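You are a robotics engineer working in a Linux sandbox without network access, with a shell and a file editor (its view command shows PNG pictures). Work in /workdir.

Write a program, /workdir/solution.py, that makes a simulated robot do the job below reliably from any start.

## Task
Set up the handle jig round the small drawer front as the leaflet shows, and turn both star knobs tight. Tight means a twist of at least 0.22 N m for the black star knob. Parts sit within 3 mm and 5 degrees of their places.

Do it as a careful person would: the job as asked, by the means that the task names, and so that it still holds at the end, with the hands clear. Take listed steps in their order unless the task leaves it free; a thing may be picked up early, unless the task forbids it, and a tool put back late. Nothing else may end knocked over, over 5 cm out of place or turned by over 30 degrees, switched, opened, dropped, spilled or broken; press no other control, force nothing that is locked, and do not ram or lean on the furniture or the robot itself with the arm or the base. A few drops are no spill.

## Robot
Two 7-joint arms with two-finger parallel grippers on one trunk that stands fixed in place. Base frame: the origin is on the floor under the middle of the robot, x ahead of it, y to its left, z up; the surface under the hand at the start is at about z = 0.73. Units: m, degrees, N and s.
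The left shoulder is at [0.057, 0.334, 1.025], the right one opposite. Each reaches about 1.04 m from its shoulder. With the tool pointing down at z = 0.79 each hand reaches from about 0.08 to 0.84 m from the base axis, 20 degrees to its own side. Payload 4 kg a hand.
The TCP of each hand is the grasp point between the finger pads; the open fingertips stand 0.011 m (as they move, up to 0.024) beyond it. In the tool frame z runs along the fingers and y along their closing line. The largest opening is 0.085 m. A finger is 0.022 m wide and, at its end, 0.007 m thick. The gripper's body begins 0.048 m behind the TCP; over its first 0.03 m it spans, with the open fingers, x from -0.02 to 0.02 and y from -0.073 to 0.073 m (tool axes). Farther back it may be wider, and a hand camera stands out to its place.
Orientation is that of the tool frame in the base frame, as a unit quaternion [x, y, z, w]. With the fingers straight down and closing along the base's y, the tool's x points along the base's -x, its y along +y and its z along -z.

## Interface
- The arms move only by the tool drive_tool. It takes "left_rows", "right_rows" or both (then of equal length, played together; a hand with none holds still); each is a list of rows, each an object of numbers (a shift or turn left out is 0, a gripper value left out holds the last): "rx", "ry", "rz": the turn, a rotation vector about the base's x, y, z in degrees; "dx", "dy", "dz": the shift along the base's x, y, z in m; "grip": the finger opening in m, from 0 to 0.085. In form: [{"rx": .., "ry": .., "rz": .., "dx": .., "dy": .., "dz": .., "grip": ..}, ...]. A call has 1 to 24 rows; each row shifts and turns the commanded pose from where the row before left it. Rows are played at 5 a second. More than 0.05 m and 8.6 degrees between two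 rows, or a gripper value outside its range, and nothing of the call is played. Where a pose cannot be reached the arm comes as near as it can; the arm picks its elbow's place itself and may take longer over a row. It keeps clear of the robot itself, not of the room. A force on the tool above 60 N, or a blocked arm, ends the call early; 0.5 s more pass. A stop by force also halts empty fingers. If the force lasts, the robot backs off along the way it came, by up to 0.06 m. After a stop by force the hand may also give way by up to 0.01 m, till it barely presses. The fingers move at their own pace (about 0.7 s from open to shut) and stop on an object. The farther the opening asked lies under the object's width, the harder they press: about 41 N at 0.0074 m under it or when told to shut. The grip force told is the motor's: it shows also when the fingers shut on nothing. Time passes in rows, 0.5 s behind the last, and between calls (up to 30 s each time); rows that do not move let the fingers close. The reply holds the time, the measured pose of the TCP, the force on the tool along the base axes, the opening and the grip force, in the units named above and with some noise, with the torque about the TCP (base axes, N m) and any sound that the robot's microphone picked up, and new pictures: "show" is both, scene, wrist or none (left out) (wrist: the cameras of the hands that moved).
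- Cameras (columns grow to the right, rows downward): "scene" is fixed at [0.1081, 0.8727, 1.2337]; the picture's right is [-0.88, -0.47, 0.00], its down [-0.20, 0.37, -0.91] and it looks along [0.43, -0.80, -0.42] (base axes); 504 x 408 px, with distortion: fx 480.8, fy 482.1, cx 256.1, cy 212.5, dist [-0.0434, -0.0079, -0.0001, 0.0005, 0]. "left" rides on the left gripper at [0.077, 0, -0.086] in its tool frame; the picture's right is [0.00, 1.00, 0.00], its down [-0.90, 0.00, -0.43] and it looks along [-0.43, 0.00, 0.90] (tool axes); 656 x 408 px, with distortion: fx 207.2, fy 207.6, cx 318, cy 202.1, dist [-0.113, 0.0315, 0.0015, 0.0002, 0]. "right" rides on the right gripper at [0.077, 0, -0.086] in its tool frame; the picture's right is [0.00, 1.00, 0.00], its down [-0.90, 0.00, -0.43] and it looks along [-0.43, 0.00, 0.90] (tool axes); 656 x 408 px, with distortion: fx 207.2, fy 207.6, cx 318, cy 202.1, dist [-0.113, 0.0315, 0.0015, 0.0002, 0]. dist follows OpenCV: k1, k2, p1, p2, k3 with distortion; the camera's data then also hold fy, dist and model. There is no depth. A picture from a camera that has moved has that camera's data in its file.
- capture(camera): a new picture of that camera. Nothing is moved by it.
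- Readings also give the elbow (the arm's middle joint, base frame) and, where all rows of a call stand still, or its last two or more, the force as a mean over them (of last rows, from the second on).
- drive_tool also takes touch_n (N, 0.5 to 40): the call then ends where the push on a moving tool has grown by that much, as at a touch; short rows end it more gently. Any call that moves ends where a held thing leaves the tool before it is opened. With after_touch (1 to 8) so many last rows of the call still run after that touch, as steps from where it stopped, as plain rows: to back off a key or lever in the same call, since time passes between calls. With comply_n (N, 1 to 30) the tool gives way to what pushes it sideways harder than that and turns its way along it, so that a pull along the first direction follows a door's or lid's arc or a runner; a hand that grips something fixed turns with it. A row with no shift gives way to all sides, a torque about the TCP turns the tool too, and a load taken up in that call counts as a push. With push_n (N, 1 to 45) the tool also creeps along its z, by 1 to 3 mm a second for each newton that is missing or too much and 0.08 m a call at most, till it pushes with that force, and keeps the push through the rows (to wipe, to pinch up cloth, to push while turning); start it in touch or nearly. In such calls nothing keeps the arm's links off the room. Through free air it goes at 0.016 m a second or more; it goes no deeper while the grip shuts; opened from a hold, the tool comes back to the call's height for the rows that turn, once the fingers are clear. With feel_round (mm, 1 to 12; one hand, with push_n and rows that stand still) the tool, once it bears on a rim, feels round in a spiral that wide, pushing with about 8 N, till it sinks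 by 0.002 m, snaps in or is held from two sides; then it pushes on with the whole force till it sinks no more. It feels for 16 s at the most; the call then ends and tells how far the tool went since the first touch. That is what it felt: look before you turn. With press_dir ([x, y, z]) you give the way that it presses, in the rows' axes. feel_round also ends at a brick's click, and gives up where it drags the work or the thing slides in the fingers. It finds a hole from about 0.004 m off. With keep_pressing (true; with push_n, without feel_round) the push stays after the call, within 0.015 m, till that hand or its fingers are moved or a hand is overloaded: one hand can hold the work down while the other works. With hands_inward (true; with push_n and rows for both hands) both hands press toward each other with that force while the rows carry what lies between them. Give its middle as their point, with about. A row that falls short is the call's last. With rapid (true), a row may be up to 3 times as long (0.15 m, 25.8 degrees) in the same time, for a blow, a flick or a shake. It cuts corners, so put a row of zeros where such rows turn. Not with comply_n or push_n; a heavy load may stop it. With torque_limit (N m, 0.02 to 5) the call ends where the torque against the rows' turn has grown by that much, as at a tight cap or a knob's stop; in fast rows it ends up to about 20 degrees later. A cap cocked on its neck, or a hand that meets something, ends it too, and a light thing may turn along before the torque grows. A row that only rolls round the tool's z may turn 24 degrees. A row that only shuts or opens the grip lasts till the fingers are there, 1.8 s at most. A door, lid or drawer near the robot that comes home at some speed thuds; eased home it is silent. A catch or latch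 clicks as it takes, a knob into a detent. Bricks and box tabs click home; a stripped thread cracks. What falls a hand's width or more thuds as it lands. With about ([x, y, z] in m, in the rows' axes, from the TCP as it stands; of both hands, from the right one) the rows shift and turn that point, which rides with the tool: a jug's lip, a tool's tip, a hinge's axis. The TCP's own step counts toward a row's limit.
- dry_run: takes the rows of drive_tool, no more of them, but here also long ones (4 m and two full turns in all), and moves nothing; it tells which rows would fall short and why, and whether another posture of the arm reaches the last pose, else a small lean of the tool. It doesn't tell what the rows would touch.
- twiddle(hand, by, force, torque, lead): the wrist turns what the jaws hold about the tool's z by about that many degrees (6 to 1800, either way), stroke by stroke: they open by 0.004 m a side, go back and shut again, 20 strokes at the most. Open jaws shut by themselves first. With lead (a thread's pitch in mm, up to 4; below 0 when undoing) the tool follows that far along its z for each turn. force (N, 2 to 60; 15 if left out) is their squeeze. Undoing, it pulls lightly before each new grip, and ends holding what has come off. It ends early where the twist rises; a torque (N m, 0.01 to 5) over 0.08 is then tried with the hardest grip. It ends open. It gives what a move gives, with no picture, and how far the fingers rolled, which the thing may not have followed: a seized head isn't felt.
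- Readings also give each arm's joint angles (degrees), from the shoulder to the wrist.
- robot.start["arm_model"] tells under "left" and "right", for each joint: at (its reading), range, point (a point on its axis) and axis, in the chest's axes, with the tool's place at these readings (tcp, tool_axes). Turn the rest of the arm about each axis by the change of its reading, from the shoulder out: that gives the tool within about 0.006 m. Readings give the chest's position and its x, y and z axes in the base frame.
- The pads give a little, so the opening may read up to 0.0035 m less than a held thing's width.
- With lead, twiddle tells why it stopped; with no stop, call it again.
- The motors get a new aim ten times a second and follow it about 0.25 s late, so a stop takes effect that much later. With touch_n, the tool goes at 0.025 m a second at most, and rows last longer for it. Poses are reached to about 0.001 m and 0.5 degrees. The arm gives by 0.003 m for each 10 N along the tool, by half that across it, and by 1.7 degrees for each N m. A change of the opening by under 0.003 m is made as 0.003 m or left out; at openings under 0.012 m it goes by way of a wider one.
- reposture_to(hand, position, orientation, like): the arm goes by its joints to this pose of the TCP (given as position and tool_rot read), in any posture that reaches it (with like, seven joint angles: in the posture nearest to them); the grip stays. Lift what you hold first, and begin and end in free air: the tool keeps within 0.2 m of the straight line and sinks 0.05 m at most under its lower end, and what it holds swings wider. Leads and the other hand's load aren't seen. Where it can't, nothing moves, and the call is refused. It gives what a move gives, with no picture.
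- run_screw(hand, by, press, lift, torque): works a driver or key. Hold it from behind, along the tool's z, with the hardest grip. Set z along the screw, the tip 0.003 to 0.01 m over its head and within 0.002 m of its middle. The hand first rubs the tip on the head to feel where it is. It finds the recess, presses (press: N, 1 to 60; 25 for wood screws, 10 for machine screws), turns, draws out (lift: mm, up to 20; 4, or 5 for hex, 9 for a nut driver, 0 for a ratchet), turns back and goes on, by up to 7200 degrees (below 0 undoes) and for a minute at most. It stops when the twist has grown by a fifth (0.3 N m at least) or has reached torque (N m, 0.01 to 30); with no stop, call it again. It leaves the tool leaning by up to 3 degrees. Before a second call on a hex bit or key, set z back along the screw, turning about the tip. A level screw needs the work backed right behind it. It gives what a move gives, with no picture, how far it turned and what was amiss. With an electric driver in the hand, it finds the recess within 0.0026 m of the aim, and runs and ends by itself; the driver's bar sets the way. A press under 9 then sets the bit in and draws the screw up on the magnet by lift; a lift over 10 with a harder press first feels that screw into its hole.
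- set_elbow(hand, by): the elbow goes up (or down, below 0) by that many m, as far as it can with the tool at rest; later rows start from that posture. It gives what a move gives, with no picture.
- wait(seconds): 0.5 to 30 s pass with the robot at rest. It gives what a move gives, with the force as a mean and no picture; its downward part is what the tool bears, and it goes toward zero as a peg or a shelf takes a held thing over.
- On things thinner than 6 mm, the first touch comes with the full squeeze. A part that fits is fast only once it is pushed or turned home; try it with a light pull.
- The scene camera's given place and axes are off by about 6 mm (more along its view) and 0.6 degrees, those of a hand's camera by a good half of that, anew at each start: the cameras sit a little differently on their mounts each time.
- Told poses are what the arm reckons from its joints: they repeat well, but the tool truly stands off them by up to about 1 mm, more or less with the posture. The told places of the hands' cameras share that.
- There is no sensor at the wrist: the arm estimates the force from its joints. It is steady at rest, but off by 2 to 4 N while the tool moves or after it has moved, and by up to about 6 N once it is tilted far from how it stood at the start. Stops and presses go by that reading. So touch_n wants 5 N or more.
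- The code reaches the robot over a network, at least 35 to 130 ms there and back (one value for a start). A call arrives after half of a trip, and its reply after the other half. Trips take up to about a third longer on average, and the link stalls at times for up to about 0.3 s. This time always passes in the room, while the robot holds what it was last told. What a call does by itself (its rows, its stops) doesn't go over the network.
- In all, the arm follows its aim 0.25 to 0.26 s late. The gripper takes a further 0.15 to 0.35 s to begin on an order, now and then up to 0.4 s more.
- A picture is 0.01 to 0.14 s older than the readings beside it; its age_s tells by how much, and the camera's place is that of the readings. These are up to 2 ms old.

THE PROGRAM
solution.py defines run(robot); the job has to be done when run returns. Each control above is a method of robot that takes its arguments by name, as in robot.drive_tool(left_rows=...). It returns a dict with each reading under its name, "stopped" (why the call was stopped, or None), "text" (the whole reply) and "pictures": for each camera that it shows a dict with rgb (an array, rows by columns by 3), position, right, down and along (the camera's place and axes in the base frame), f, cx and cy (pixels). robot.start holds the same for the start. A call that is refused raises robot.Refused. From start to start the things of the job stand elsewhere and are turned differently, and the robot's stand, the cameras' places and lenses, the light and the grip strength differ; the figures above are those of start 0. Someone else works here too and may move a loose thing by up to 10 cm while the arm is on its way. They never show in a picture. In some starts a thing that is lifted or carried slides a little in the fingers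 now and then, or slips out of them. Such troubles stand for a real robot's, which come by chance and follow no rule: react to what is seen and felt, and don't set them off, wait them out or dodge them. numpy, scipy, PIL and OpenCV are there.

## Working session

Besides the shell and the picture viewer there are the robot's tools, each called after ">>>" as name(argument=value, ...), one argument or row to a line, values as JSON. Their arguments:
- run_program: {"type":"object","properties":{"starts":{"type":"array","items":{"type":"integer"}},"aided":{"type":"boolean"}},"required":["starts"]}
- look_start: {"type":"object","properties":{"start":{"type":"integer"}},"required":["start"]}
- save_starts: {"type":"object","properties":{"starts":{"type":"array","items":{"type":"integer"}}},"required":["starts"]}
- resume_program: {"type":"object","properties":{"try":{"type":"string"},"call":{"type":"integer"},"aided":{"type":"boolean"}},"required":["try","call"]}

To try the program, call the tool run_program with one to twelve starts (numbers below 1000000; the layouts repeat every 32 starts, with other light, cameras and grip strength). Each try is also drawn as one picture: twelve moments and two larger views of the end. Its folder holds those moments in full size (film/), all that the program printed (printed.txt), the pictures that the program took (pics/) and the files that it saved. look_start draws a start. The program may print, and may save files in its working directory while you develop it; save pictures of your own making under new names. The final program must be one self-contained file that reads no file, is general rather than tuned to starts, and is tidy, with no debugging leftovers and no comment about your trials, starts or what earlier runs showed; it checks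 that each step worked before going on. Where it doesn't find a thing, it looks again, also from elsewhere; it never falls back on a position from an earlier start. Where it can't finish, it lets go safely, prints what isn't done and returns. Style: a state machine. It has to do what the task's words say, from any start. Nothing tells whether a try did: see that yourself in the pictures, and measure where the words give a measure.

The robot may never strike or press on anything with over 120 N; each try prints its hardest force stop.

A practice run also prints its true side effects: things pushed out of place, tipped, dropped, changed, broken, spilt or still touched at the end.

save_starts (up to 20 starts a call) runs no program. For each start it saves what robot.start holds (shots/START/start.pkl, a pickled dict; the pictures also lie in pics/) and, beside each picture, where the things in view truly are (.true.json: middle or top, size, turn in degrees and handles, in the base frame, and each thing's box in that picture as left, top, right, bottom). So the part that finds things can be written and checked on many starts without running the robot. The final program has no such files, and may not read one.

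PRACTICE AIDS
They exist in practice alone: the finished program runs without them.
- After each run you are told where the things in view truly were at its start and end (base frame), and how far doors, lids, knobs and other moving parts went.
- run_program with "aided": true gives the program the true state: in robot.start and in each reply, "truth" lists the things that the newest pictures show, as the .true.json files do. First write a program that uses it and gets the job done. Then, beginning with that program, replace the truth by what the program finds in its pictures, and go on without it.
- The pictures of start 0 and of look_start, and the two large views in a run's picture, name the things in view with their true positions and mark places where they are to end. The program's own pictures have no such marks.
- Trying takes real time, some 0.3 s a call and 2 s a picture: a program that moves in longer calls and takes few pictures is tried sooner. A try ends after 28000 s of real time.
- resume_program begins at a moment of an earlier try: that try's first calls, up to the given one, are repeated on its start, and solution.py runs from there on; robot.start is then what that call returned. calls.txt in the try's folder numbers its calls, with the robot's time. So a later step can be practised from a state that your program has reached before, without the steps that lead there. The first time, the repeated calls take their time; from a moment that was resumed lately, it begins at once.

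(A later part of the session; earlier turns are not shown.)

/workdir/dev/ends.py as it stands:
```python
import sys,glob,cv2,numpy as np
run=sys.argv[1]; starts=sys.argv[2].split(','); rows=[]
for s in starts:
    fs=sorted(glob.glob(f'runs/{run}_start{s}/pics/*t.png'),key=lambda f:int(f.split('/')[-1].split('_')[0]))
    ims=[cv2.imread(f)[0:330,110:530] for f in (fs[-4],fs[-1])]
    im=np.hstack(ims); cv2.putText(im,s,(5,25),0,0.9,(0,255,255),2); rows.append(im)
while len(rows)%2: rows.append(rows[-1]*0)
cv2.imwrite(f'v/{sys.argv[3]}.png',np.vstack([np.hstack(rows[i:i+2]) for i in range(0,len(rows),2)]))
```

View /workdir/runs/061_start142/film.png

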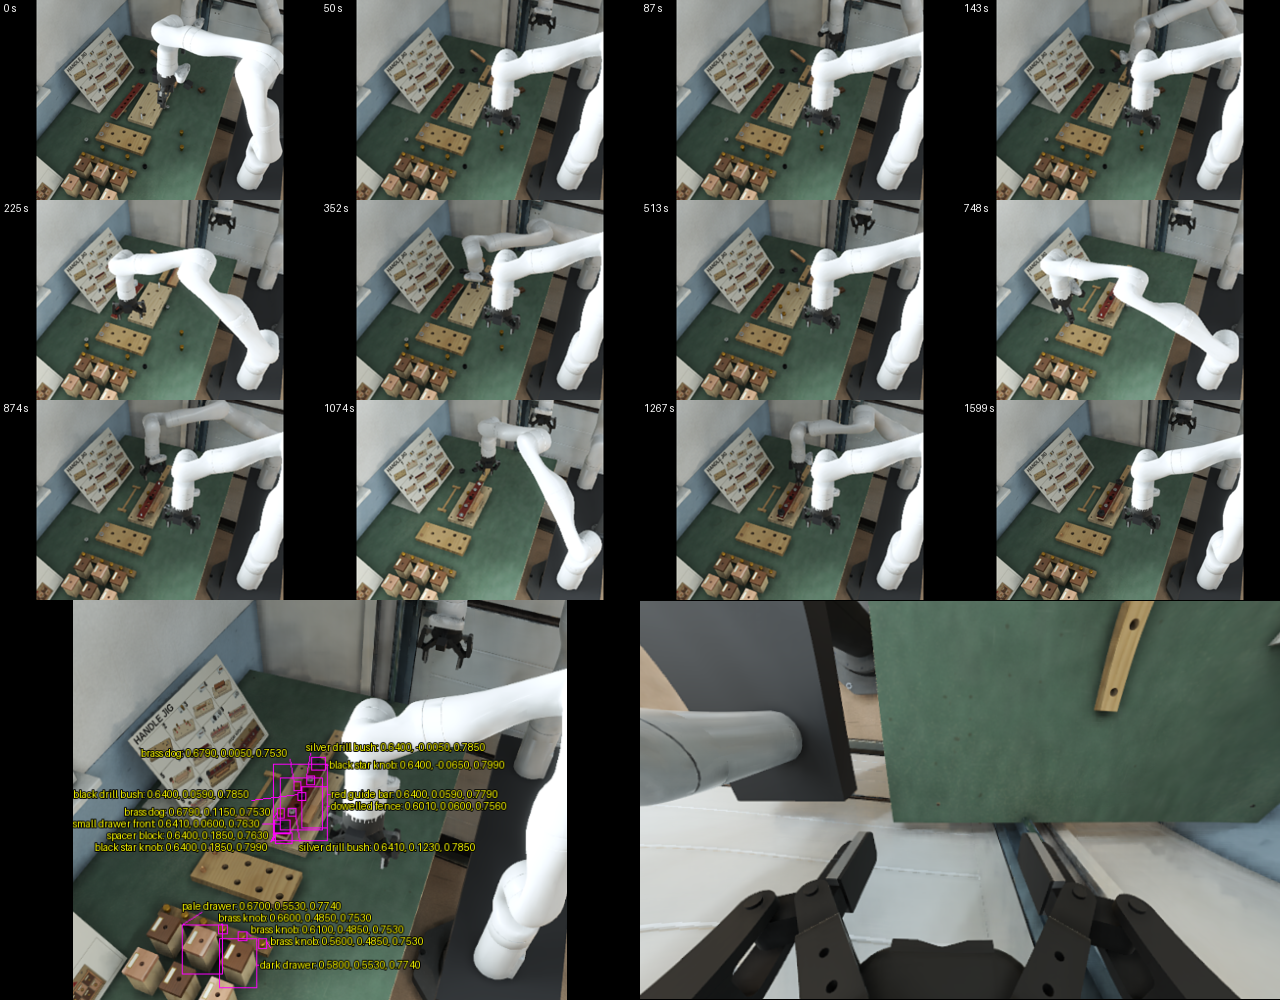

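```bash
cd /workdir && python dev/ends.py 061 135,136,137,138,139,140 e061a && python dev/ends.py 061 141,142,143,144,145,146 e061b && for s in 135 136 137 138 139 140 141 142 143 144 145 146; do echo "== $s"; tail -5 runs/061_start$s/printed.txt; done
```

```text
== 135
The jig is set up and both knobs are tight.
== 136
The jig is set up and both knobs are tight.
== 137
The jig is set up and both knobs are tight.
== 138
The jig is set up and both knobs are tight.
== 139
Things round the brass dog are not where they were.
The jig is set up and both knobs are tight.
== 140
The jig is set up and both knobs are tight.
== 141
Things round the brass dog are not where they were.
The jig is set up and both knobs are tight.
== 142
Things round the brass dog are not where they were.
The silver bush was not held as it should be.
The silver bush has been moved to where there is more room.
The jig is set up and both knobs are tight.
== 143
The jig is set up and both knobs are tight.
== 144
Things round the drawer front are not where they were.
The jig is set up and both knobs are tight.
== 145
The fingers did not close on the brass dog.
The jig is set up and both knobs are tight.
== 146
The jig is set up and both knobs are tight.
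```

View /workdir/v/e061a.png

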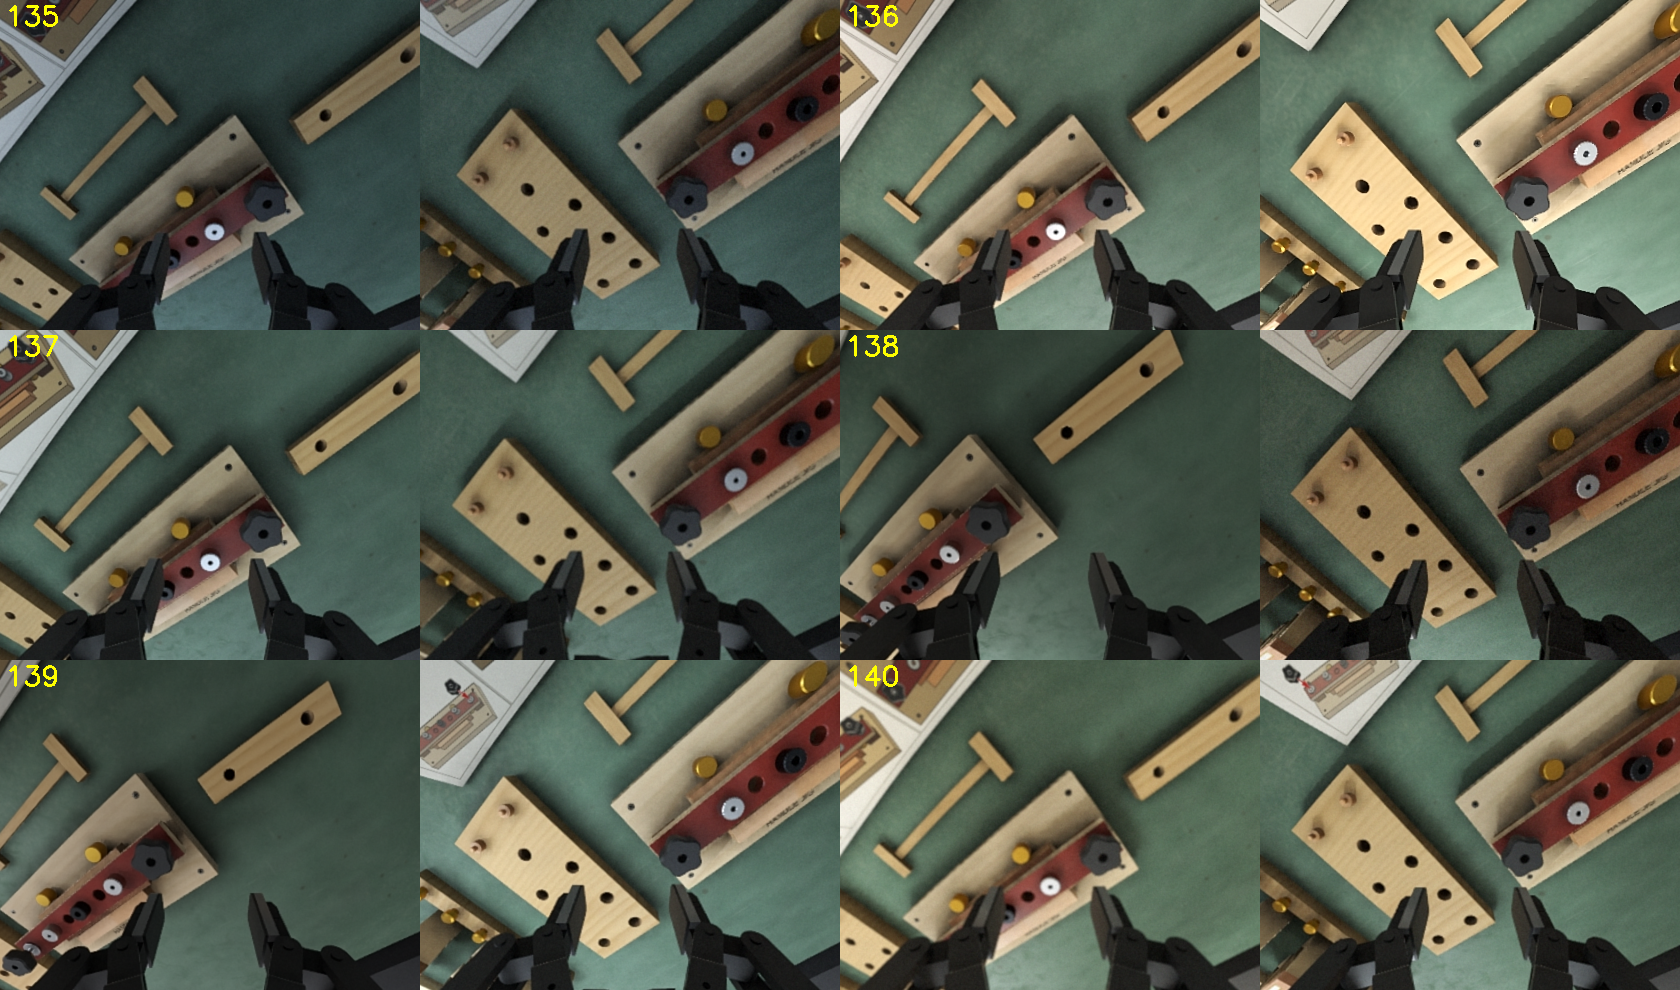

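View /workdir/v/e061b.png

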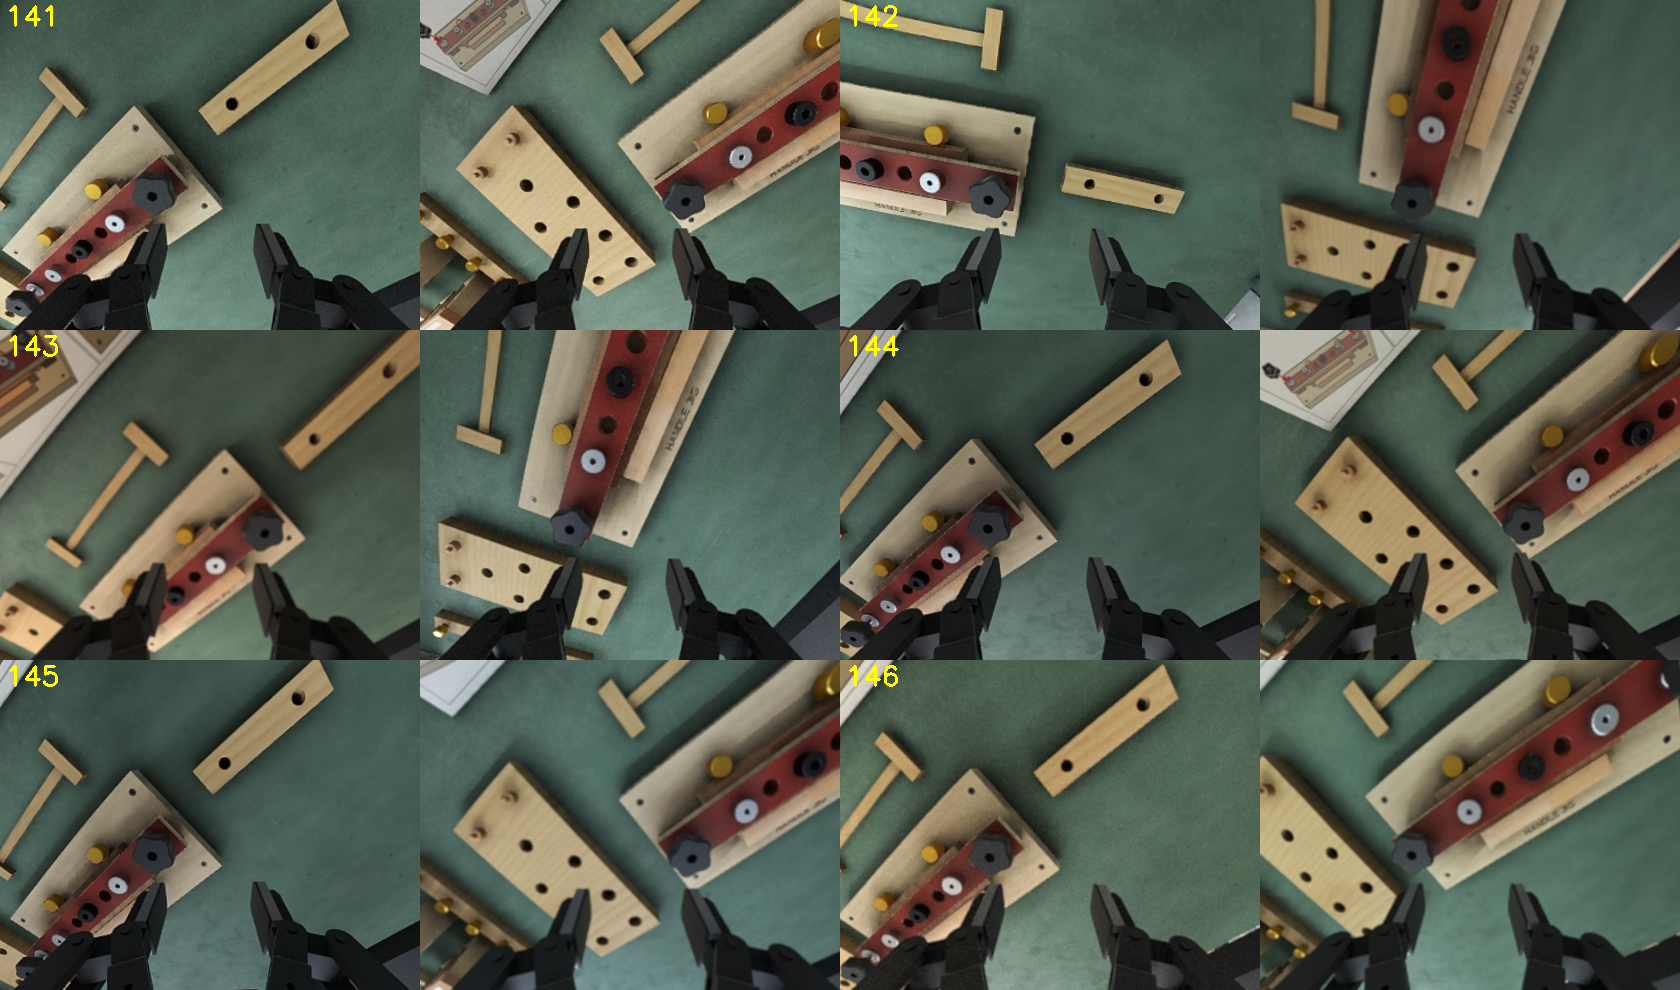

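```bash
cd /workdir && wc -l solution.py && grep -n -i -E "trial|start [0-9]|earlier run|debug|truth|open\(|pickle|imwrite|imread|np\.load|np\.save|TODO|XXX|INJ" solution.py; python -m pyflakes solution.py 2>&1 | head; sed -n 1,140p solution.py
```

```text
1979 solution.py
python3.13: No module named pyflakes
"""Sets up the handle jig round the small drawer front, step by step as the leaflet shows, and tightens its knobs.

Things are found by fitting their known shapes to the pictures of the two hand cameras. Each part is then picked
up, measured in the fingers, lowered into its place by touch, and looked at again before the next one is taken.
The state machine that does so is the class Job, at the end of this file.
"""
from dataclasses import dataclass, replace
from functools import cache, cached_property
from itertools import chain, islice, product

import cv2
import numpy as np
from scipy.spatial.transform import Rotation

MM = 0.001
UP = np.array([0.0, 0.0, 1.0])
FINGERS_DOWN = np.diag([-1.0, 1.0, -1.0])


# ------------------------------------------------------------------------------------------------------------- geometry

def unit(v):
    return v / (np.linalg.norm(v, axis=-1, keepdims=True) + 1e-12)


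def pose(position=(0, 0, 0), rotation=np.eye(3)):
    T = np.eye(4)
    T[:3, :3], T[:3, 3] = rotation, position
    return T


def euler(yaw=0.0, pitch=0.0, roll=0.0):
    return Rotation.from_euler('ZYX', [yaw, pitch, roll], degrees=True).as_matrix()


def spin(rotation_vector):
    return cv2.Rodrigues(np.asarray(rotation_vector, float))[0]


def shifted(T, shift):
    return pose(T[:3, 3] + shift, T[:3, :3])


def apply(T, points):
    return np.asarray(points) @ T[:3, :3].T + T[:3, 3]


def carried(poses, points):
    """The points as each of many poses carries them: [pose, point, axis]."""
    return np.einsum('nij,pj->npi', poses[:, :3, :3], points, optimize=True) + poses[:, None, :3, 3]


def inverse(T):
    return pose(-T[:3, :3].T @ T[:3, 3], T[:3, :3].T)


def between(T, other, share):
    turn = Rotation.from_matrix(other[:3, :3] @ T[:3, :3].T).as_rotvec()
    return pose(T[:3, 3] + share * (other - T)[:3, 3], spin(share * turn) @ T[:3, :3])


def angle_between(a, b):
    return np.degrees(np.arccos(np.clip(np.sum(unit(a) * unit(b), axis=-1), -1, 1)))


def turn_between(T, other):
    return np.degrees(Rotation.from_matrix(T[:3, :3].T @ other[:3, :3]).magnitude())


def tool_pose(position, yaw, pitch=0.0, roll=0.0):
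    """Fingers down at zero angles; a positive pitch raises the hand's camera."""
    return pose(position, euler(yaw, pitch, roll) @ FINGERS_DOWN)


def tool_angles(T):
    """How a tool is leant from straight down (a rotation vector's x and y) and its yaw before that, in degrees."""
    lean = unit(np.cross(-UP, T[:3, 2])) * angle_between(-UP, T[:3, 2])
    level = spin(np.radians(-lean)) @ T[:3, :3] @ FINGERS_DOWN
    return np.r_[lean[:2], np.degrees(np.arctan2(level[1, 0], level[0, 0]))]


# ------------------------------------------------------------------------------------------------ the kit (sizes in mm)

def circle(radius, x=0.0, y=0.0, lobes=0, swell=0.0, corners=32):
    turn = np.arange(corners) * 2 * np.pi / corners
    return (radius + swell * np.cos(lobes * turn))[:, None] * np.c_[-np.sin(turn), np.cos(turn)] + [x, y]


def rectangle(width, length):
    return np.array([[1, -1], [1, 1], [-1, 1], [-1, -1]]) * [width / 2, length / 2]


class Prism:
    """An outline drawn out along z: its corners, its bounding planes and points along its edges."""

    def __init__(self, outline, bottom, top, bevel=0.0, hole=False):
        outline, bottom, top, bevel = np.asarray(outline) * MM, bottom * MM, top * MM, bevel * MM
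        ring = np.c_[outline, np.zeros(len(outline))]
        self.corners = np.vstack([ring + bottom * UP, ring + top * UP])
        sides = np.roll(ring, -1, axis=0) - ring
        outward = unit(np.cross(sides, UP))
        self.planes = np.vstack([outward, UP, -UP])
        self.offsets = (self.corners @ self.planes.T).max(axis=0)
        outward = -outward if hole else outward
        edges = []
        for index, (corner, side, normal) in enumerate(zip(ring, sides, outward)):
            count = int(np.clip(np.linalg.norm(side) / 0.003, 1, 24))
            for share in (np.arange(count) + 0.5) / count:
                for level, face in ((top, UP), (bottom, -UP)):
                    point = corner + share * side + level * UP - 0.3 * bevel * (face + normal)
                    edges.append(np.r_[point, unit(side), face, normal, hole])
            if not hole:
                for level in np.arange(bottom + 0.002, top - 0.0015, 0.0025):
                    edges.append(np.r_[corner + level * UP, UP, outward[index - 1], normal, hole])
        self.edges = np.array(edges)

    def distance(self, points):
        """Roughly how far points lie outside it; below zero inside."""
        return (points @ self.planes.T - self.offsets).max(axis=1)

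    def crossing(self, eye, points):
        """Where the lines from an eye through points enter it, as shares of the way; inf if they miss it."""
        rate = (points - eye) @ self.planes.T
        share = (self.offsets - 0.0002 - self.planes @ eye) / np.where(np.abs(rate) < 1e-12, 1e-12, rate)
        enter = np.where(rate < 0, share, -np.inf).max(axis=1)
        return np.where(enter < np.where(rate >= 0, share, np.inf).min(axis=1), enter, np.inf)


class Kind:
    """A sort of thing. Its frame lies in its middle, z up as it sits in the jig, y along its length.

    rests: the angles about y at which it can lie still; fold: its symmetry about z (0 if round);
    flips: whether it is the same upside down; depth: how far below its top the fingertips take it;
    drop: from how far above its seat it may be let go; perch: how high above the table its own support holds it.
    """

    def __init__(self, name, material, prisms, holes=(), rests=(0,), fold=0, flips=False, depth=0, drop=0, perch=0):
        self.name, self.material, self.prisms, self.holes = name, material, prisms, holes
        self.rests, self.fold, self.flips = rests, fold, flips
        self.depth, self.drop, self.perch = depth * MM, drop * MM, perch * MM
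```

>>> run_program(
  starts=[147,148,149,150,151,152,153,154,155,156,157,158],
)

```text
start 147: the program ran to its end; ended at 1424 s after 573 calls; force stops 0; side effects: none; picture: runs/062_start147/film.png
truly, at the start (base frame, m): brass dog middle [0.408, 0.201, 0.747], turned -97.0 degrees; brass dog middle [0.465, 0.029, 0.747], turned 169.0 degrees; brass dog middle [0.808, 0.293, 0.747], turned -42.0 degrees; brass dog middle [0.445, -0.045, 0.747], turned 169.0 degrees; silver drill bush middle [0.504, 0.22, 0.741], turned 1.0 degrees; silver drill bush middle [0.501, 0.186, 0.741], turned 162.0 degrees; black drill bush middle [0.817, 0.35, 0.741], turned 151.0 degrees; small drawer front middle [0.462, -0.223, 0.739], turned 48.0 degrees; dowelled fence middle [0.603, -0.21, 0.749], turned -90.0 degrees; red guide bar middle [0.731, 0.093, 0.746], turned -89.0 degrees; spacer block middle [0.869, -0.281, 0.739], turned -106.0 degrees; thick washer middle [0.735, 0.355, 0.766], turned -90.0 degrees; spacer block middle [0.651, -0.147, 0.739], turned 90.0 degrees; thick washer middle [0.735, 0.295, 0.766], turned -90.0 degrees; black star knob middle [0.75, -0.172, 0.74], turned -38.0 degrees; black star knob middle [0.759, -0.288, 0.74], turned 114.0 degrees
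truly, at the end (base frame, m): brass dog middle [0.629, 0.005, 0.753], turned 163.0 degrees; brass dog middle [0.629, 0.115, 0.753], turned -72.0 degrees; silver drill bush middle [0.59, -0.004, 0.785], turned 96.0 degrees; silver drill bush middle [0.59, 0.124, 0.785], turned 160.0 degrees; black drill bush middle [0.59, 0.06, 0.785], turned 116.0 degrees; small drawer front middle [0.59, 0.06, 0.763], turned 90.0 degrees; dowelled fence middle [0.551, 0.06, 0.756], turned -90.0 degrees; red guide bar middle [0.59, 0.06, 0.779], turned -90.0 degrees; spacer block middle [0.59, 0.185, 0.763], turned 0.0 degrees; thick washer middle [0.589, -0.065, 0.786], turned -138.0 degrees; spacer block middle [0.59, -0.065, 0.763], turned 180.0 degrees; black star knob middle [0.59, 0.185, 0.799], turned 81.0 degrees; black star knob middle [0.59, -0.065, 0.799], turned 77.0 degrees; dark drawer middle [0.53, 0.553, 0.774], turned -90.0 degrees; brass knob middle [0.61, 0.485, 0.753], turned 90.0 degrees; pale drawer middle [0.62, 0.553, 0.774], turned -90.0 degrees
The fingers did not close on the black bush.
The jig is set up and both knobs are tight.

start 148: the program ran to its end; ended at 1223 s after 480 calls; force stops 0; side effects: none; picture: runs/062_start148/film.png
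truly, at the start (base frame, m): brass dog middle [0.906, 0.306, 0.747], turned 179.0 degrees; brass dog middle [0.398, 0.157, 0.747], turned 134.0 degrees; brass dog middle [0.639, 0.146, 0.74], turned 28.0 degrees; brass dog middle [0.482, 0.161, 0.747], turned 98.0 degrees; silver drill bush middle [0.679, 0.353, 0.74], turned -160.0 degrees; silver drill bush middle [0.571, 0.304, 0.741], turned -122.0 degrees; black drill bush middle [0.572, 0.146, 0.741], turned 60.0 degrees; small drawer front middle [0.453, -0.309, 0.739], turned 43.0 degrees; dowelled fence middle [0.664, -0.432, 0.746], turned 175.0 degrees; red guide bar middle [0.447, -0.066, 0.736], turned -96.0 degrees; spacer block middle [0.737, -0.182, 0.739], turned -64.0 degrees; thick washer middle [0.735, 0.255, 0.766], turned -90.0 degrees; spacer block middle [0.837, -0.326, 0.739], turned -26.0 degrees; thick washer middle [0.735, 0.195, 0.766], turned -90.0 degrees; black star knob middle [0.724, -0.27, 0.74], turned 67.0 degrees; black star knob middle [0.684, -0.34, 0.74], turned 78.0 degrees
truly, at the end (base frame, m): brass dog middle [0.629, -0.095, 0.753], turned 142.0 degrees; brass dog middle [0.629, 0.015, 0.753], turned 124.0 degrees; silver drill bush middle [0.591, -0.104, 0.785], turned -99.0 degrees; silver drill bush middle [0.59, 0.024, 0.785], turned -152.0 degrees; black drill bush middle [0.591, -0.04, 0.785], turned 40.0 degrees; small drawer front middle [0.59, -0.04, 0.763], turned 90.0 degrees; dowelled fence middle [0.551, -0.04, 0.756], turned -90.0 degrees; red guide bar middle [0.591, -0.04, 0.779], turned -90.0 degrees; spacer block middle [0.59, -0.164, 0.763], turned -90.0 degrees; thick washer middle [0.59, -0.166, 0.786], turned -166.0 degrees; spacer block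 middle [0.591, 0.085, 0.763], turned 0.0 degrees; black star knob middle [0.59, -0.165, 0.799], turned 83.0 degrees; black star knob middle [0.59, 0.085, 0.799], turned 79.0 degrees; brass knob middle [0.51, 0.385, 0.753], turned 90.0 degrees; dark drawer middle [0.53, 0.453, 0.774], turned -90.0 degrees; pale drawer middle [0.53, 0.545, 0.774], turned -90.0 degrees
The silver bush has been moved to where there is more room.
The jig is set up and both knobs are tight.

start 149: the program ran to its end; ended at 1109 s after 428 calls; force stops 0; side effects: none; picture: runs/062_start149/film.png
truly, at the start (base frame, m): brass dog middle [0.46, 0.276, 0.747], turned -4.0 degrees; brass dog middle [0.822, 0.202, 0.747], turned 20.0 degrees; brass dog middle [0.428, 0.017, 0.747], turned -44.0 degrees; brass dog middle [0.792, 0.276, 0.747], turned 70.0 degrees; silver drill bush middle [0.68, 0.128, 0.741], turned 90.0 degrees; silver drill bush middle [0.49, -0.031, 0.741], turned 63.0 degrees; black drill bush middle [0.469, 0.224, 0.741], turned -176.0 degrees; small drawer front middle [0.388, -0.332, 0.739], turned -175.0 degrees; dowelled fence middle [0.378, -0.097, 0.746], turned 51.0 degrees; red guide bar middle [0.725, -0.04, 0.746], turned -90.0 degrees; spacer block middle [0.841, -0.399, 0.739], turned -34.0 degrees; thick washer middle [0.735, 0.255, 0.766], turned -90.0 degrees; spacer block middle [0.485, -0.257, 0.739], turned -47.0 degrees; thick washer middle [0.735, 0.195, 0.766], turned -90.0 degrees; black star knob middle [0.681, -0.298, 0.74], turned 114.0 degrees; black star knob middle [0.672, -0.371, 0.74], turned 70.0 degrees
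truly, at the end (base frame, m): brass dog middle [0.629, 0.015, 0.753], turned -61.0 degrees; brass dog middle [0.629, -0.094, 0.753], turned 44.0 degrees; silver drill bush middle [0.59, 0.023, 0.785], turned 77.0 degrees; silver drill bush middle [0.59, -0.104, 0.785], turned 70.0 degrees; black drill bush middle [0.59, -0.041, 0.785], turned 168.0 degrees; small drawer front middle [0.59, -0.04, 0.763], turned -90.0 degrees; dowelled fence middle [0.551, -0.039, 0.756], turned 90.0 degrees; red guide bar middle [0.59, -0.041, 0.779], turned -90.0 degrees; spacer block middle [0.59, -0.164, 0.763], turned 0.0 degrees; black star knob middle [0.59, -0.165, 0.799], turned 82.0 degrees; black star knob middle [0.59, 0.085, 0.799], turned 79.0 degrees; brass knob middle [0.51, 0.385, 0.753], turned 90.0 degrees; dark drawer middle [0.53, 0.453, 0.774], turned -90.0 degrees; brass knob middle [0.56, 0.385, 0.753], turned 90.0 degrees; pale drawer middle [0.53, 0.545, 0.774], turned -90.0 degrees; pale drawer middle [0.62, 0.453, 0.774], turned -90.0 degrees
The jig is set up and both knobs are tight.

start 150: the program ran to its end; ended at 1313 s after 544 calls; force stops 0; side effects: none; picture: runs/062_start150/film.png
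truly, at the start (base frame, m): brass dog middle [0.515, 0.363, 0.747], turned -66.0 degrees; brass dog middle [0.697, 0.379, 0.747], turned -28.0 degrees; brass dog middle [0.895, 0.337, 0.747], turned 145.0 degrees; brass dog middle [0.443, 0.355, 0.747], turned 46.0 degrees; silver drill bush middle [0.794, 0.257, 0.741], turned 38.0 degrees; silver drill bush middle [0.452, 0.041, 0.741], turned 9.0 degrees; black drill bush middle [0.439, 0.228, 0.741], turned -101.0 degrees; small drawer front middle [0.521, -0.284, 0.739], turned -89.0 degrees; dowelled fence middle [0.603, -0.26, 0.749], turned -90.0 degrees; red guide bar middle [0.725, 0.01, 0.746], turned -90.0 degrees; spacer block middle [0.461, -0.022, 0.739], turned -154.0 degrees; thick washer middle [0.735, 0.305, 0.766], turned -90.0 degrees; spacer block middle [0.345, -0.247, 0.739], turned -52.0 degrees; thick washer middle [0.735, 0.245, 0.766], turned -90.0 degrees; black star knob middle [0.665, -0.273, 0.74], turned 60.0 degrees; black star knob middle [0.826, -0.283, 0.74], turned 66.0 degrees
truly, at the end (base frame, m): brass dog middle [0.629, 0.065, 0.753], turned -58.0 degrees; brass dog middle [0.629, -0.044, 0.753], turned 5.0 degrees; silver drill bush middle [0.589, -0.054, 0.785], turned 4.0 degrees; silver drill bush middle [0.589, 0.074, 0.785], turned 14.0 degrees; black drill bush middle [0.59, 0.01, 0.785], turned -109.0 degrees; small drawer front middle [0.59, 0.011, 0.763], turned -90.0 degrees; dowelled fence middle [0.551, 0.01, 0.756], turned -90.0 degrees; red guide bar middle [0.59, 0.01, 0.779], turned -90.0 degrees; spacer block middle [0.59, -0.114, 0.763], turned -180.0 degrees; thick washer middle [0.591, -0.115, 0.786], turned -123.0 degrees; spacer block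 middle [0.59, 0.135, 0.763], turned 179.0 degrees; black star knob middle [0.59, -0.115, 0.799], turned 82.0 degrees; black star knob middle [0.59, 0.135, 0.799], turned -5.0 degrees; brass knob middle [0.51, 0.435, 0.753], turned 90.0 degrees; dark drawer middle [0.53, 0.503, 0.774], turned -90.0 degrees; brass knob middle [0.61, 0.435, 0.753], turned 90.0 degrees
The guide bar was not held as it should be.
The jig is set up and both knobs are tight.

start 151: the program ran to its end; ended at 1315 s after 539 calls; force stops 0; side effects: none; picture: runs/062_start151/film.png
truly, at the start (base frame, m): brass dog middle [0.478, 0.081, 0.747], turned 58.0 degrees; brass dog middle [0.66, 0.21, 0.747], turned 146.0 degrees; brass dog middle [0.709, 0.387, 0.747], turned 11.0 degrees; brass dog middle [0.607, 0.345, 0.747], turned -68.0 degrees; silver drill bush middle [0.597, 0.202, 0.741], turned -106.0 degrees; silver drill bush middle [0.492, 0.187, 0.741], turned -100.0 degrees; black drill bush middle [0.49, 0.373, 0.741], turned 50.0 degrees; small drawer front middle [0.43, -0.281, 0.739], turned 30.0 degrees; dowelled fence middle [0.603, -0.26, 0.749], turned -90.0 degrees; red guide bar middle [0.725, 0.01, 0.746], turned -90.0 degrees; spacer block middle [0.795, -0.261, 0.739], turned 127.0 degrees; thick washer middle [0.735, 0.305, 0.766], turned -90.0 degrees; spacer block middle [0.644, -0.401, 0.739], turned -172.0 degrees; thick washer middle [0.735, 0.245, 0.766], turned -90.0 degrees; black star knob middle [0.688, -0.217, 0.74], turned 101.0 degrees; black star knob middle [0.782, -0.19, 0.74], turned 115.0 degrees
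truly, at the end (base frame, m): brass dog middle [0.629, 0.065, 0.753], turned 45.0 degrees; brass dog middle [0.629, -0.044, 0.753], turned -100.0 degrees; silver drill bush middle [0.59, -0.055, 0.785], turned -128.0 degrees; silver drill bush middle [0.59, 0.073, 0.785], turned -113.0 degrees; black drill bush middle [0.589, 0.009, 0.785], turned 14.0 degrees; small drawer front middle [0.59, 0.009, 0.763], turned 91.0 degrees; dowelled fence middle [0.551, 0.011, 0.756], turned -90.0 degrees; red guide bar middle [0.59, 0.009, 0.779], turned -90.0 degrees; spacer block middle [0.591, 0.136, 0.763], turned -179.0 degrees; thick washer middle [0.59, -0.115, 0.786], turned -126.0 degrees; spacer block middle [0.59, -0.114, 0.763], turned -180.0 degrees; black star knob middle [0.59, -0.115, 0.799], turned 83.0 degrees; black star knob middle [0.59, 0.135, 0.799], turned -138.0 degrees; brass knob middle [0.51, 0.435, 0.753], turned 90.0 degrees; dark drawer middle [0.53, 0.503, 0.774], turned -90.0 degrees; brass knob middle [0.56, 0.435, 0.753], turned 90.0 degrees
Things round the spacer block are not where they were.
The star knob did not go in.
The jig is set up and both knobs are tight.

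start 152: the program ran to its end; ended at 1472 s after 648 calls; force stops 0; side effects: none; picture: runs/062_start152/film.png
truly, at the start (base frame, m): brass dog middle [0.483, -0.026, 0.747], turned 14.0 degrees; brass dog middle [0.422, -0.012, 0.747], turned -17.0 degrees; brass dog middle [0.539, 0.322, 0.747], turned -105.0 degrees; brass dog middle [0.835, 0.226, 0.747], turned 165.0 degrees; silver drill bush middle [0.496, 0.295, 0.741], turned -1.0 degrees; silver drill bush middle [0.731, 0.296, 0.741], turned -165.0 degrees; black drill bush middle [0.478, 0.155, 0.741], turned 7.0 degrees; small drawer front middle [0.518, -0.321, 0.739], turned -87.0 degrees; dowelled fence middle [0.603, -0.31, 0.749], turned -90.0 degrees; red guide bar middle [0.725, 0.0, 0.746], turned 99.0 degrees; spacer block middle [0.408, -0.288, 0.739], turned 79.0 degrees; thick washer middle [0.735, 0.255, 0.766], turned -90.0 degrees; spacer block middle [0.463, -0.085, 0.739], turned 33.0 degrees; thick washer middle [0.735, 0.195, 0.766], turned -90.0 degrees; black star knob middle [0.709, -0.234, 0.74], turned 130.0 degrees; black star knob middle [0.737, -0.335, 0.74], turned 63.0 degrees
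truly, at the end (base frame, m): brass dog middle [0.629, -0.095, 0.753], turned -6.0 degrees; brass dog middle [0.629, 0.015, 0.753], turned -23.0 degrees; silver drill bush middle [0.59, 0.023, 0.785], turned -28.0 degrees; silver drill bush middle [0.59, -0.105, 0.785], turned 157.0 degrees; black drill bush middle [0.59, -0.041, 0.785], turned 1.0 degrees; small drawer front middle [0.591, -0.041, 0.763], turned -90.0 degrees; dowelled fence middle [0.551, -0.04, 0.756], turned -90.0 degrees; red guide bar middle [0.59, -0.041, 0.779], turned 90.0 degrees; spacer block middle [0.59, 0.086, 0.763], turned -180.0 degrees; thick washer middle [0.591, -0.165, 0.786], turned -91.0 degrees; spacer block middle [0.591, -0.165, 0.763], turned 0.0 degrees; thick washer middle [0.591, 0.084, 0.786], turned -100.0 degrees; black star knob middle [0.59, -0.165, 0.799], turned 80.0 degrees; black star knob middle [0.59, 0.085, 0.799], turned -131.0 degrees; brass knob middle [0.51, 0.385, 0.753], turned 90.0 degrees; dark drawer middle [0.53, 0.453, 0.774], turned -90.0 degrees
The brass dog was not held as it should be.
The silver bush was not held as it should be.
The jig is set up and both knobs are tight.

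start 153: the program ran to its end; ended at 1106 s after 426 calls; force stops 0; side effects: none; picture: runs/062_start153/film.png
truly, at the start (base frame, m): brass dog middle [0.748, 0.182, 0.747], turned 170.0 degrees; brass dog middle [0.469, 0.283, 0.747], turned 83.0 degrees; brass dog middle [0.34, 0.326, 0.747], turned -148.0 degrees; brass dog middle [0.733, 0.349, 0.747], turned 131.0 degrees; silver drill bush middle [0.438, 0.102, 0.741], turned -146.0 degrees; silver drill bush middle [0.604, 0.352, 0.741], turned 37.0 degrees; black drill bush middle [0.486, 0.05, 0.741], turned 129.0 degrees; small drawer front middle [0.372, -0.245, 0.739], turned 68.0 degrees; dowelled fence middle [0.641, -0.389, 0.746], turned 32.0 degrees; red guide bar middle [0.725, 0.01, 0.746], turned -90.0 degrees; spacer block middle [0.471, -0.031, 0.739], turned 112.0 degrees; thick washer middle [0.735, 0.305, 0.766], turned -90.0 degrees; spacer block middle [0.667, -0.212, 0.739], turned -135.0 degrees; thick washer middle [0.735, 0.245, 0.766], turned -90.0 degrees; black star knob middle [0.742, -0.188, 0.74], turned 83.0 degrees; black star knob middle [0.729, -0.247, 0.74], turned -6.0 degrees
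truly, at the end (base frame, m): brass dog middle [0.629, 0.065, 0.753], turned 61.0 degrees; brass dog middle [0.629, -0.044, 0.753], turned 92.0 degrees; silver drill bush middle [0.59, 0.073, 0.785], turned -139.0 degrees; silver drill bush middle [0.591, -0.055, 0.785], turned 1.0 degrees; black drill bush middle [0.59, 0.01, 0.785], turned 124.0 degrees; small drawer front middle [0.59, 0.01, 0.763], turned 90.0 degrees; dowelled fence middle [0.552, 0.011, 0.756], turned 90.0 degrees; red guide bar middle [0.591, 0.01, 0.779], turned -90.0 degrees; spacer block middle [0.59, 0.134, 0.763], turned -179.0 degrees; thick washer middle [0.591, -0.115, 0.786], turned -128.0 degrees; spacer block middle [0.59, -0.114, 0.763], turned -90.0 degrees; black star knob middle [0.59, 0.135, 0.799], turned 152.0 degrees; black star knob middle [0.59, -0.115, 0.799], turned 9.0 degrees; brass knob middle [0.51, 0.435, 0.753], turned 90.0 degrees; dark drawer middle [0.53, 0.503, 0.774], turned -90.0 degrees; brass knob middle [0.56, 0.435, 0.753], turned 90.0 degrees
The jig is set up and both knobs are tight.

start 154: the program ran to its end; ended at 2462 s after 1197 calls; force stops 0; side effects: none; picture: runs/062_start154/film.png
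truly, at the start (base frame, m): brass dog middle [0.433, 0.156, 0.747], turned 115.0 degrees; brass dog middle [0.522, 0.42, 0.747], turned 26.0 degrees; brass dog middle [0.626, 0.226, 0.747], turned -123.0 degrees; brass dog middle [0.452, 0.113, 0.747], turned -5.0 degrees; silver drill bush middle [0.605, 0.418, 0.741], turned 52.0 degrees; silver drill bush middle [0.804, 0.338, 0.741], turned 62.0 degrees; black drill bush middle [0.722, 0.409, 0.741], turned -68.0 degrees; small drawer front middle [0.509, -0.227, 0.739], turned -76.0 degrees; dowelled fence middle [0.402, -0.044, 0.746], turned -72.0 degrees; red guide bar middle [0.725, 0.06, 0.746], turned -90.0 degrees; spacer block middle [0.772, -0.335, 0.739], turned -115.0 degrees; thick washer middle [0.735, 0.355, 0.766], turned -90.0 degrees; spacer block middle [0.702, -0.225, 0.739], turned 34.0 degrees; thick washer middle [0.735, 0.295, 0.766], turned -90.0 degrees; black star knob middle [0.683, -0.145, 0.74], turned 60.0 degrees; black star knob middle [0.799, -0.271, 0.74], turned 101.0 degrees
truly, at the end (base frame, m): brass dog middle [0.629, 0.116, 0.753], turned 124.0 degrees; brass dog middle [0.629, 0.006, 0.753], turned -16.0 degrees; silver drill bush middle [0.59, 0.124, 0.785], turned 16.0 degrees; silver drill bush middle [0.591, -0.005, 0.785], turned 71.0 degrees; black drill bush middle [0.591, 0.06, 0.785], turned -85.0 degrees; small drawer front middle [0.591, 0.059, 0.763], turned -90.0 degrees; dowelled fence middle [0.551, 0.061, 0.756], turned -90.0 degrees; red guide bar middle [0.591, 0.06, 0.779], turned -90.0 degrees; spacer block middle [0.59, 0.185, 0.763], turned -90.0 degrees; thick washer middle [0.589, -0.065, 0.786], turned -138.0 degrees; spacer block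 middle [0.59, -0.064, 0.763], turned 0.0 degrees; black star knob middle [0.59, -0.065, 0.799], turned 12.0 degrees; black star knob middle [0.59, 0.185, 0.799], turned 155.0 degrees; brass knob middle [0.51, 0.485, 0.753], turned 90.0 degrees; dark drawer middle [0.53, 0.553, 0.774], turned -90.0 degrees; brass knob middle [0.56, 0.485, 0.753], turned 90.0 degrees
The brass dog was not held as it should be.
Things round the brass dog are not where they were.
The brass dog was not held as it should be.
The drawer front was not held as it should be.
The drawer front was not held as it should be.
The spacer block is not seen to sit in its place.
The silver bush was not held as it should be.
The jig is set up and both knobs are tight.

start 155: the program ran to its end; ended at 1793 s after 807 calls; force stops 0; side effects: none; picture: runs/062_start155/film.png
truly, at the start (base frame, m): brass dog middle [0.42, 0.213, 0.747], turned 75.0 degrees; brass dog middle [0.471, 0.269, 0.747], turned -33.0 degrees; brass dog middle [0.663, 0.26, 0.747], turned 55.0 degrees; brass dog middle [0.886, 0.301, 0.747], turned 33.0 degrees; silver drill bush middle [0.445, 0.119, 0.741], turned 110.0 degrees; silver drill bush middle [0.441, 0.312, 0.741], turned -88.0 degrees; black drill bush middle [0.693, 0.437, 0.741], turned 95.0 degrees; small drawer front middle [0.369, -0.186, 0.739], turned -107.0 degrees; dowelled fence middle [0.641, -0.34, 0.746], turned 139.0 degrees; red guide bar middle [0.725, 0.06, 0.746], turned -90.0 degrees; spacer block middle [0.459, 0.02, 0.739], turned -61.0 degrees; thick washer middle [0.735, 0.355, 0.766], turned -90.0 degrees; spacer block middle [0.735, -0.342, 0.739], turned -93.0 degrees; thick washer middle [0.735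, 0.295, 0.766], turned -90.0 degrees; black star knob middle [0.751, -0.169, 0.74], turned -12.0 degrees; black star knob middle [0.763, -0.262, 0.74], turned -123.0 degrees
truly, at the end (base frame, m): brass dog middle [0.629, 0.115, 0.753], turned -45.0 degrees; brass dog middle [0.629, 0.005, 0.753], turned 34.0 degrees; silver drill bush middle [0.589, 0.125, 0.785], turned 120.0 degrees; silver drill bush middle [0.59, -0.003, 0.785], turned -122.0 degrees; black drill bush middle [0.589, 0.061, 0.785], turned -6.0 degrees; small drawer front middle [0.589, 0.06, 0.763], turned -90.0 degrees; dowelled fence middle [0.551, 0.06, 0.756], turned 90.0 degrees; red guide bar middle [0.589, 0.061, 0.779], turned 90.0 degrees; spacer block middle [0.59, -0.064, 0.763], turned -90.0 degrees; thick washer middle [0.59, -0.064, 0.786], turned -129.0 degrees; spacer block middle [0.589, 0.185, 0.763], turned -90.0 degrees; thick washer middle [0.59, 0.186, 0.786], turned -104.0 degrees; black star knob middle [0.59, -0.065, 0.799], turned -62.0 degrees; black star knob middle [0.59, 0.185, 0.799], turned 9.0 degrees; brass knob middle [0.51, 0.485, 0.753], turned 90.0 degrees; dark drawer middle [0.53, 0.553, 0.774], turned -90.0 degrees
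The drawer front was not held as it should be.
The guide bar was not held as it should be.
The washer was not held as it should be.
The jig is set up and both knobs are tight.

start 156: the program ran to its end; ended at 1123 s after 432 calls; force stops 0; side effects: none; picture: runs/062_start156/film.png
truly, at the start (base frame, m): brass dog middle [0.683, 0.29, 0.747], turned 11.0 degrees; brass dog middle [0.407, 0.096, 0.747], turned -64.0 degrees; brass dog middle [0.445, -0.057, 0.747], turned -87.0 degrees; brass dog middle [0.436, -0.114, 0.747], turned -25.0 degrees; silver drill bush middle [0.472, 0.265, 0.741], turned 105.0 degrees; silver drill bush middle [0.466, 0.057, 0.741], turned -161.0 degrees; black drill bush middle [0.753, 0.345, 0.741], turned -161.0 degrees; small drawer front middle [0.397, -0.271, 0.739], turned -35.0 degrees; dowelled fence middle [0.603, -0.31, 0.749], turned -90.0 degrees; red guide bar middle [0.725, -0.04, 0.746], turned -90.0 degrees; spacer block middle [0.754, -0.37, 0.739], turned -6.0 degrees; thick washer middle [0.735, 0.255, 0.766], turned -90.0 degrees; spacer block middle [0.676, -0.355, 0.739], turned 177.0 degrees; thick washer middle [0.735, 0.195, 0.766], turned -90.0 degrees; black star knob middle [0.759, -0.244, 0.74], turned -123.0 degrees; black star knob middle [0.846, -0.326, 0.74], turned 84.0 degrees
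truly, at the end (base frame, m): brass dog middle [0.629, 0.015, 0.753], turned -58.0 degrees; brass dog middle [0.629, -0.095, 0.753], turned -27.0 degrees; silver drill bush middle [0.591, -0.103, 0.785], turned 71.0 degrees; silver drill bush middle [0.59, 0.024, 0.785], turned -154.0 degrees; black drill bush middle [0.59, -0.039, 0.785], turned 161.0 degrees; small drawer front middle [0.59, -0.039, 0.763], turned -90.0 degrees; dowelled fence middle [0.551, -0.039, 0.756], turned -90.0 degrees; red guide bar middle [0.591, -0.039, 0.779], turned -90.0 degrees; spacer block middle [0.59, 0.085, 0.763], turned 0.0 degrees; spacer block middle [0.591, -0.165, 0.763], turned 179.0 degrees; thick washer middle [0.591, -0.165, 0.786], turned -129.0 degrees; black star knob middle [0.59, -0.165, 0.799], turned -132.0 degrees; black star knob middle [0.59, 0.085, 0.799], turned 159.0 degrees; brass knob middle [0.51, 0.385, 0.753], turned 90.0 degrees; dark drawer middle [0.53, 0.453, 0.774], turned -90.0 degrees; brass knob middle [0.56, 0.385, 0.753], turned 90.0 degrees
The jig is set up and both knobs are tight.

start 157: the program ran to its end; ended at 1113 s after 426 calls; force stops 0; side effects: none; picture: runs/062_start157/film.png
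truly, at the start (base frame, m): brass dog middle [0.351, 0.17, 0.747], turned -62.0 degrees; brass dog middle [0.672, 0.395, 0.747], turned -122.0 degrees; brass dog middle [0.677, 0.227, 0.747], turned -5.0 degrees; brass dog middle [0.459, 0.112, 0.747], turned 97.0 degrees; silver drill bush middle [0.795, 0.362, 0.741], turned -110.0 degrees; silver drill bush middle [0.461, 0.388, 0.741], turned 159.0 degrees; black drill bush middle [0.577, 0.403, 0.741], turned 168.0 degrees; small drawer front middle [0.541, -0.193, 0.739], turned -89.0 degrees; dowelled fence middle [0.677, -0.2, 0.746], turned 77.0 degrees; red guide bar middle [0.725, 0.06, 0.746], turned -90.0 degrees; spacer block middle [0.432, -0.008, 0.739], turned -45.0 degrees; thick washer middle [0.735, 0.355, 0.766], turned -90.0 degrees; spacer block middle [0.407, -0.198, 0.739], turned 152.0 degrees; thick washer middle [0.735, 0.295, 0.766], turned -90.0 degrees; black star knob middle [0.766, -0.176, 0.74], turned -175.0 degrees; black star knob middle [0.751, -0.27, 0.74], turned -119.0 degrees
truly, at the end (base frame, m): brass dog middle [0.629, 0.005, 0.753], turned -56.0 degrees; brass dog middle [0.628, 0.115, 0.753], turned 111.0 degrees; silver drill bush middle [0.59, -0.004, 0.785], turned -140.0 degrees; silver drill bush middle [0.589, 0.124, 0.785], turned 116.0 degrees; black drill bush middle [0.589, 0.06, 0.785], turned 130.0 degrees; small drawer front middle [0.589, 0.06, 0.763], turned -90.0 degrees; dowelled fence middle [0.551, 0.06, 0.756], turned 90.0 degrees; red guide bar middle [0.589, 0.06, 0.779], turned -90.0 degrees; spacer block middle [0.59, 0.185, 0.763], turned 0.0 degrees; black star knob middle [0.59, 0.185, 0.799], turned -68.0 degrees; black star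 knob middle [0.59, -0.065, 0.799], turned -130.0 degrees; brass knob middle [0.51, 0.485, 0.753], turned 90.0 degrees; dark drawer middle [0.53, 0.553, 0.774], turned -90.0 degrees; brass knob middle [0.56, 0.485, 0.753], turned 90.0 degrees; brass knob middle [0.61, 0.485, 0.753], turned 90.0 degrees; pale drawer middle [0.62, 0.553, 0.774], turned -90.0 degrees
The jig is set up and both knobs are tight.

start 158: the program ran to its end; ended at 1301 s after 534 calls; force stops 0; side effects: none; picture: runs/062_start158/film.png
truly, at the start (base frame, m): brass dog middle [0.51, 0.228, 0.747], turned 3.0 degrees; brass dog middle [0.504, 0.178, 0.747], turned 64.0 degrees; brass dog middle [0.461, 0.104, 0.747], turned -76.0 degrees; brass dog middle [0.787, 0.156, 0.747], turned -96.0 degrees; silver drill bush middle [0.457, 0.338, 0.741], turned -116.0 degrees; silver drill bush middle [0.496, 0.431, 0.741], turned -123.0 degrees; black drill bush middle [0.482, 0.276, 0.741], turned -167.0 degrees; small drawer front middle [0.538, -0.207, 0.739], turned -85.0 degrees; dowelled fence middle [0.422, -0.14, 0.746], turned 69.0 degrees; red guide bar middle [0.725, 0.06, 0.746], turned -90.0 degrees; spacer block middle [0.462, 0.031, 0.739], turned -20.0 degrees; thick washer middle [0.735, 0.355, 0.766], turned -90.0 degrees; spacer block middle [0.691, -0.347, 0.739], turned 28.0 degrees; thick washer middle [0.735, 0.295, 0.766], turned -90.0 degrees; black star knob middle [0.683, -0.223, 0.74], turned 60.0 degrees; black star knob middle [0.784, -0.263, 0.74], turned -162.0 degrees
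truly, at the end (base frame, m): brass dog middle [0.628, 0.005, 0.753], turned 52.0 degrees; brass dog middle [0.629, 0.115, 0.753], turned -64.0 degrees; silver drill bush middle [0.59, 0.124, 0.785], turned -137.0 degrees; silver drill bush middle [0.59, -0.004, 0.785], turned -172.0 degrees; black drill bush middle [0.591, 0.06, 0.785], turned 172.0 degrees; small drawer front middle [0.59, 0.059, 0.763], turned -90.0 degrees; dowelled fence middle [0.551, 0.06, 0.756], turned 90.0 degrees; red guide bar middle [0.59, 0.06, 0.779], turned -90.0 degrees; spacer block middle [0.591, 0.185, 0.763], turned -1.0 degrees; thick washer middle [0.589, -0.065, 0.786], turned -126.0 degrees; spacer block middle [0.59, -0.066, 0.763], turned 0.0 degrees; black star knob middle [0.59, -0.065, 0.799], turned 82.0 degrees; black star knob middle [0.59, 0.185, 0.799], turned -66.0 degrees; brass knob middle [0.51, 0.485, 0.753], turned 90.0 degrees; dark drawer middle [0.53, 0.553, 0.774], turned -90.0 degrees; brass knob middle [0.56, 0.485, 0.753], turned 90.0 degrees
Things round the brass dog are not where they were.
The jig is set up and both knobs are tight.
```

```bash
cd /workdir && grep -n "class Job" solution.py && sed -n "$(grep -n 'class Job' solution.py | cut -d: -f1),\$p" solution.py
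```

```text
5:The state machine that does so is the class Job, at the end of this file.
1554:class Job:sed: -e expression #1, char 2: unknown command: '
'
```

```bash
cd /workdir && ls runs/062_start154 && head -5 runs/062_start154/calls.txt && python dev/ends.py 062 147,148,149,150,151,152 e062a && python dev/ends.py 062 153,154,155,156,157,158 e062b; grep -n -i -E "thud|sound|left the tool|leaves" runs/06[12]_start*/calls.txt | head -30; ls dev
```

```text
calls.txt
film
film.png
pics
printed.txt
solution.py
1 3.2 s reposture_to
2 6.5 s reposture_to
3 7.2 s drive_tool
4 8.0 s drive_tool
5 10.7 s drive_tool
aim.py
ba1.py
barcases.pkl
bench0.pkl
bench11.pkl
bench12.pkl
bench14.pkl
bench18.pkl
bench19.pkl
bench2.pkl
bench20.pkl
bench27.pkl
bench31.pkl
bench4.pkl
bench5.pkl
cal.py
cal0.pkl
cam.py
col.pkl
col.py
collect.py
det.pkl
det.py
dims.py
ds.py
ed.py
elb.py
ends.py
final_v1.py
final_v2.py
final_v3.py
gm.py
gm2.py
ground.pkl
heldblack.pkl
hook.py
mont.py
mot.py
mounts.pkl
movelong.py
movesim.py
pf.py
plain.py
plansim.py
regm.py
rest.py
restsim.py
resurvey.sh
rr.py
s130.pkl
scan.py
seg.sh
sheet.py
show.py
slides.py
src_v1
src_v2
src_v3
sv.py
sw.py
t1.py
t10.py
t2.py
t20.py
t21.py
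t22.py
t23.py
t24.py
t25.py
t3.py
t30.py
t31.py
t32.py
t33.py
t34.py
t35.py
t36.py
t37.py
t38.py
t39.py
t4.py
t40.py
t41.py
t5.py
t6.py
t7.py
t8.py
t9.py
truth.py
why.py
```

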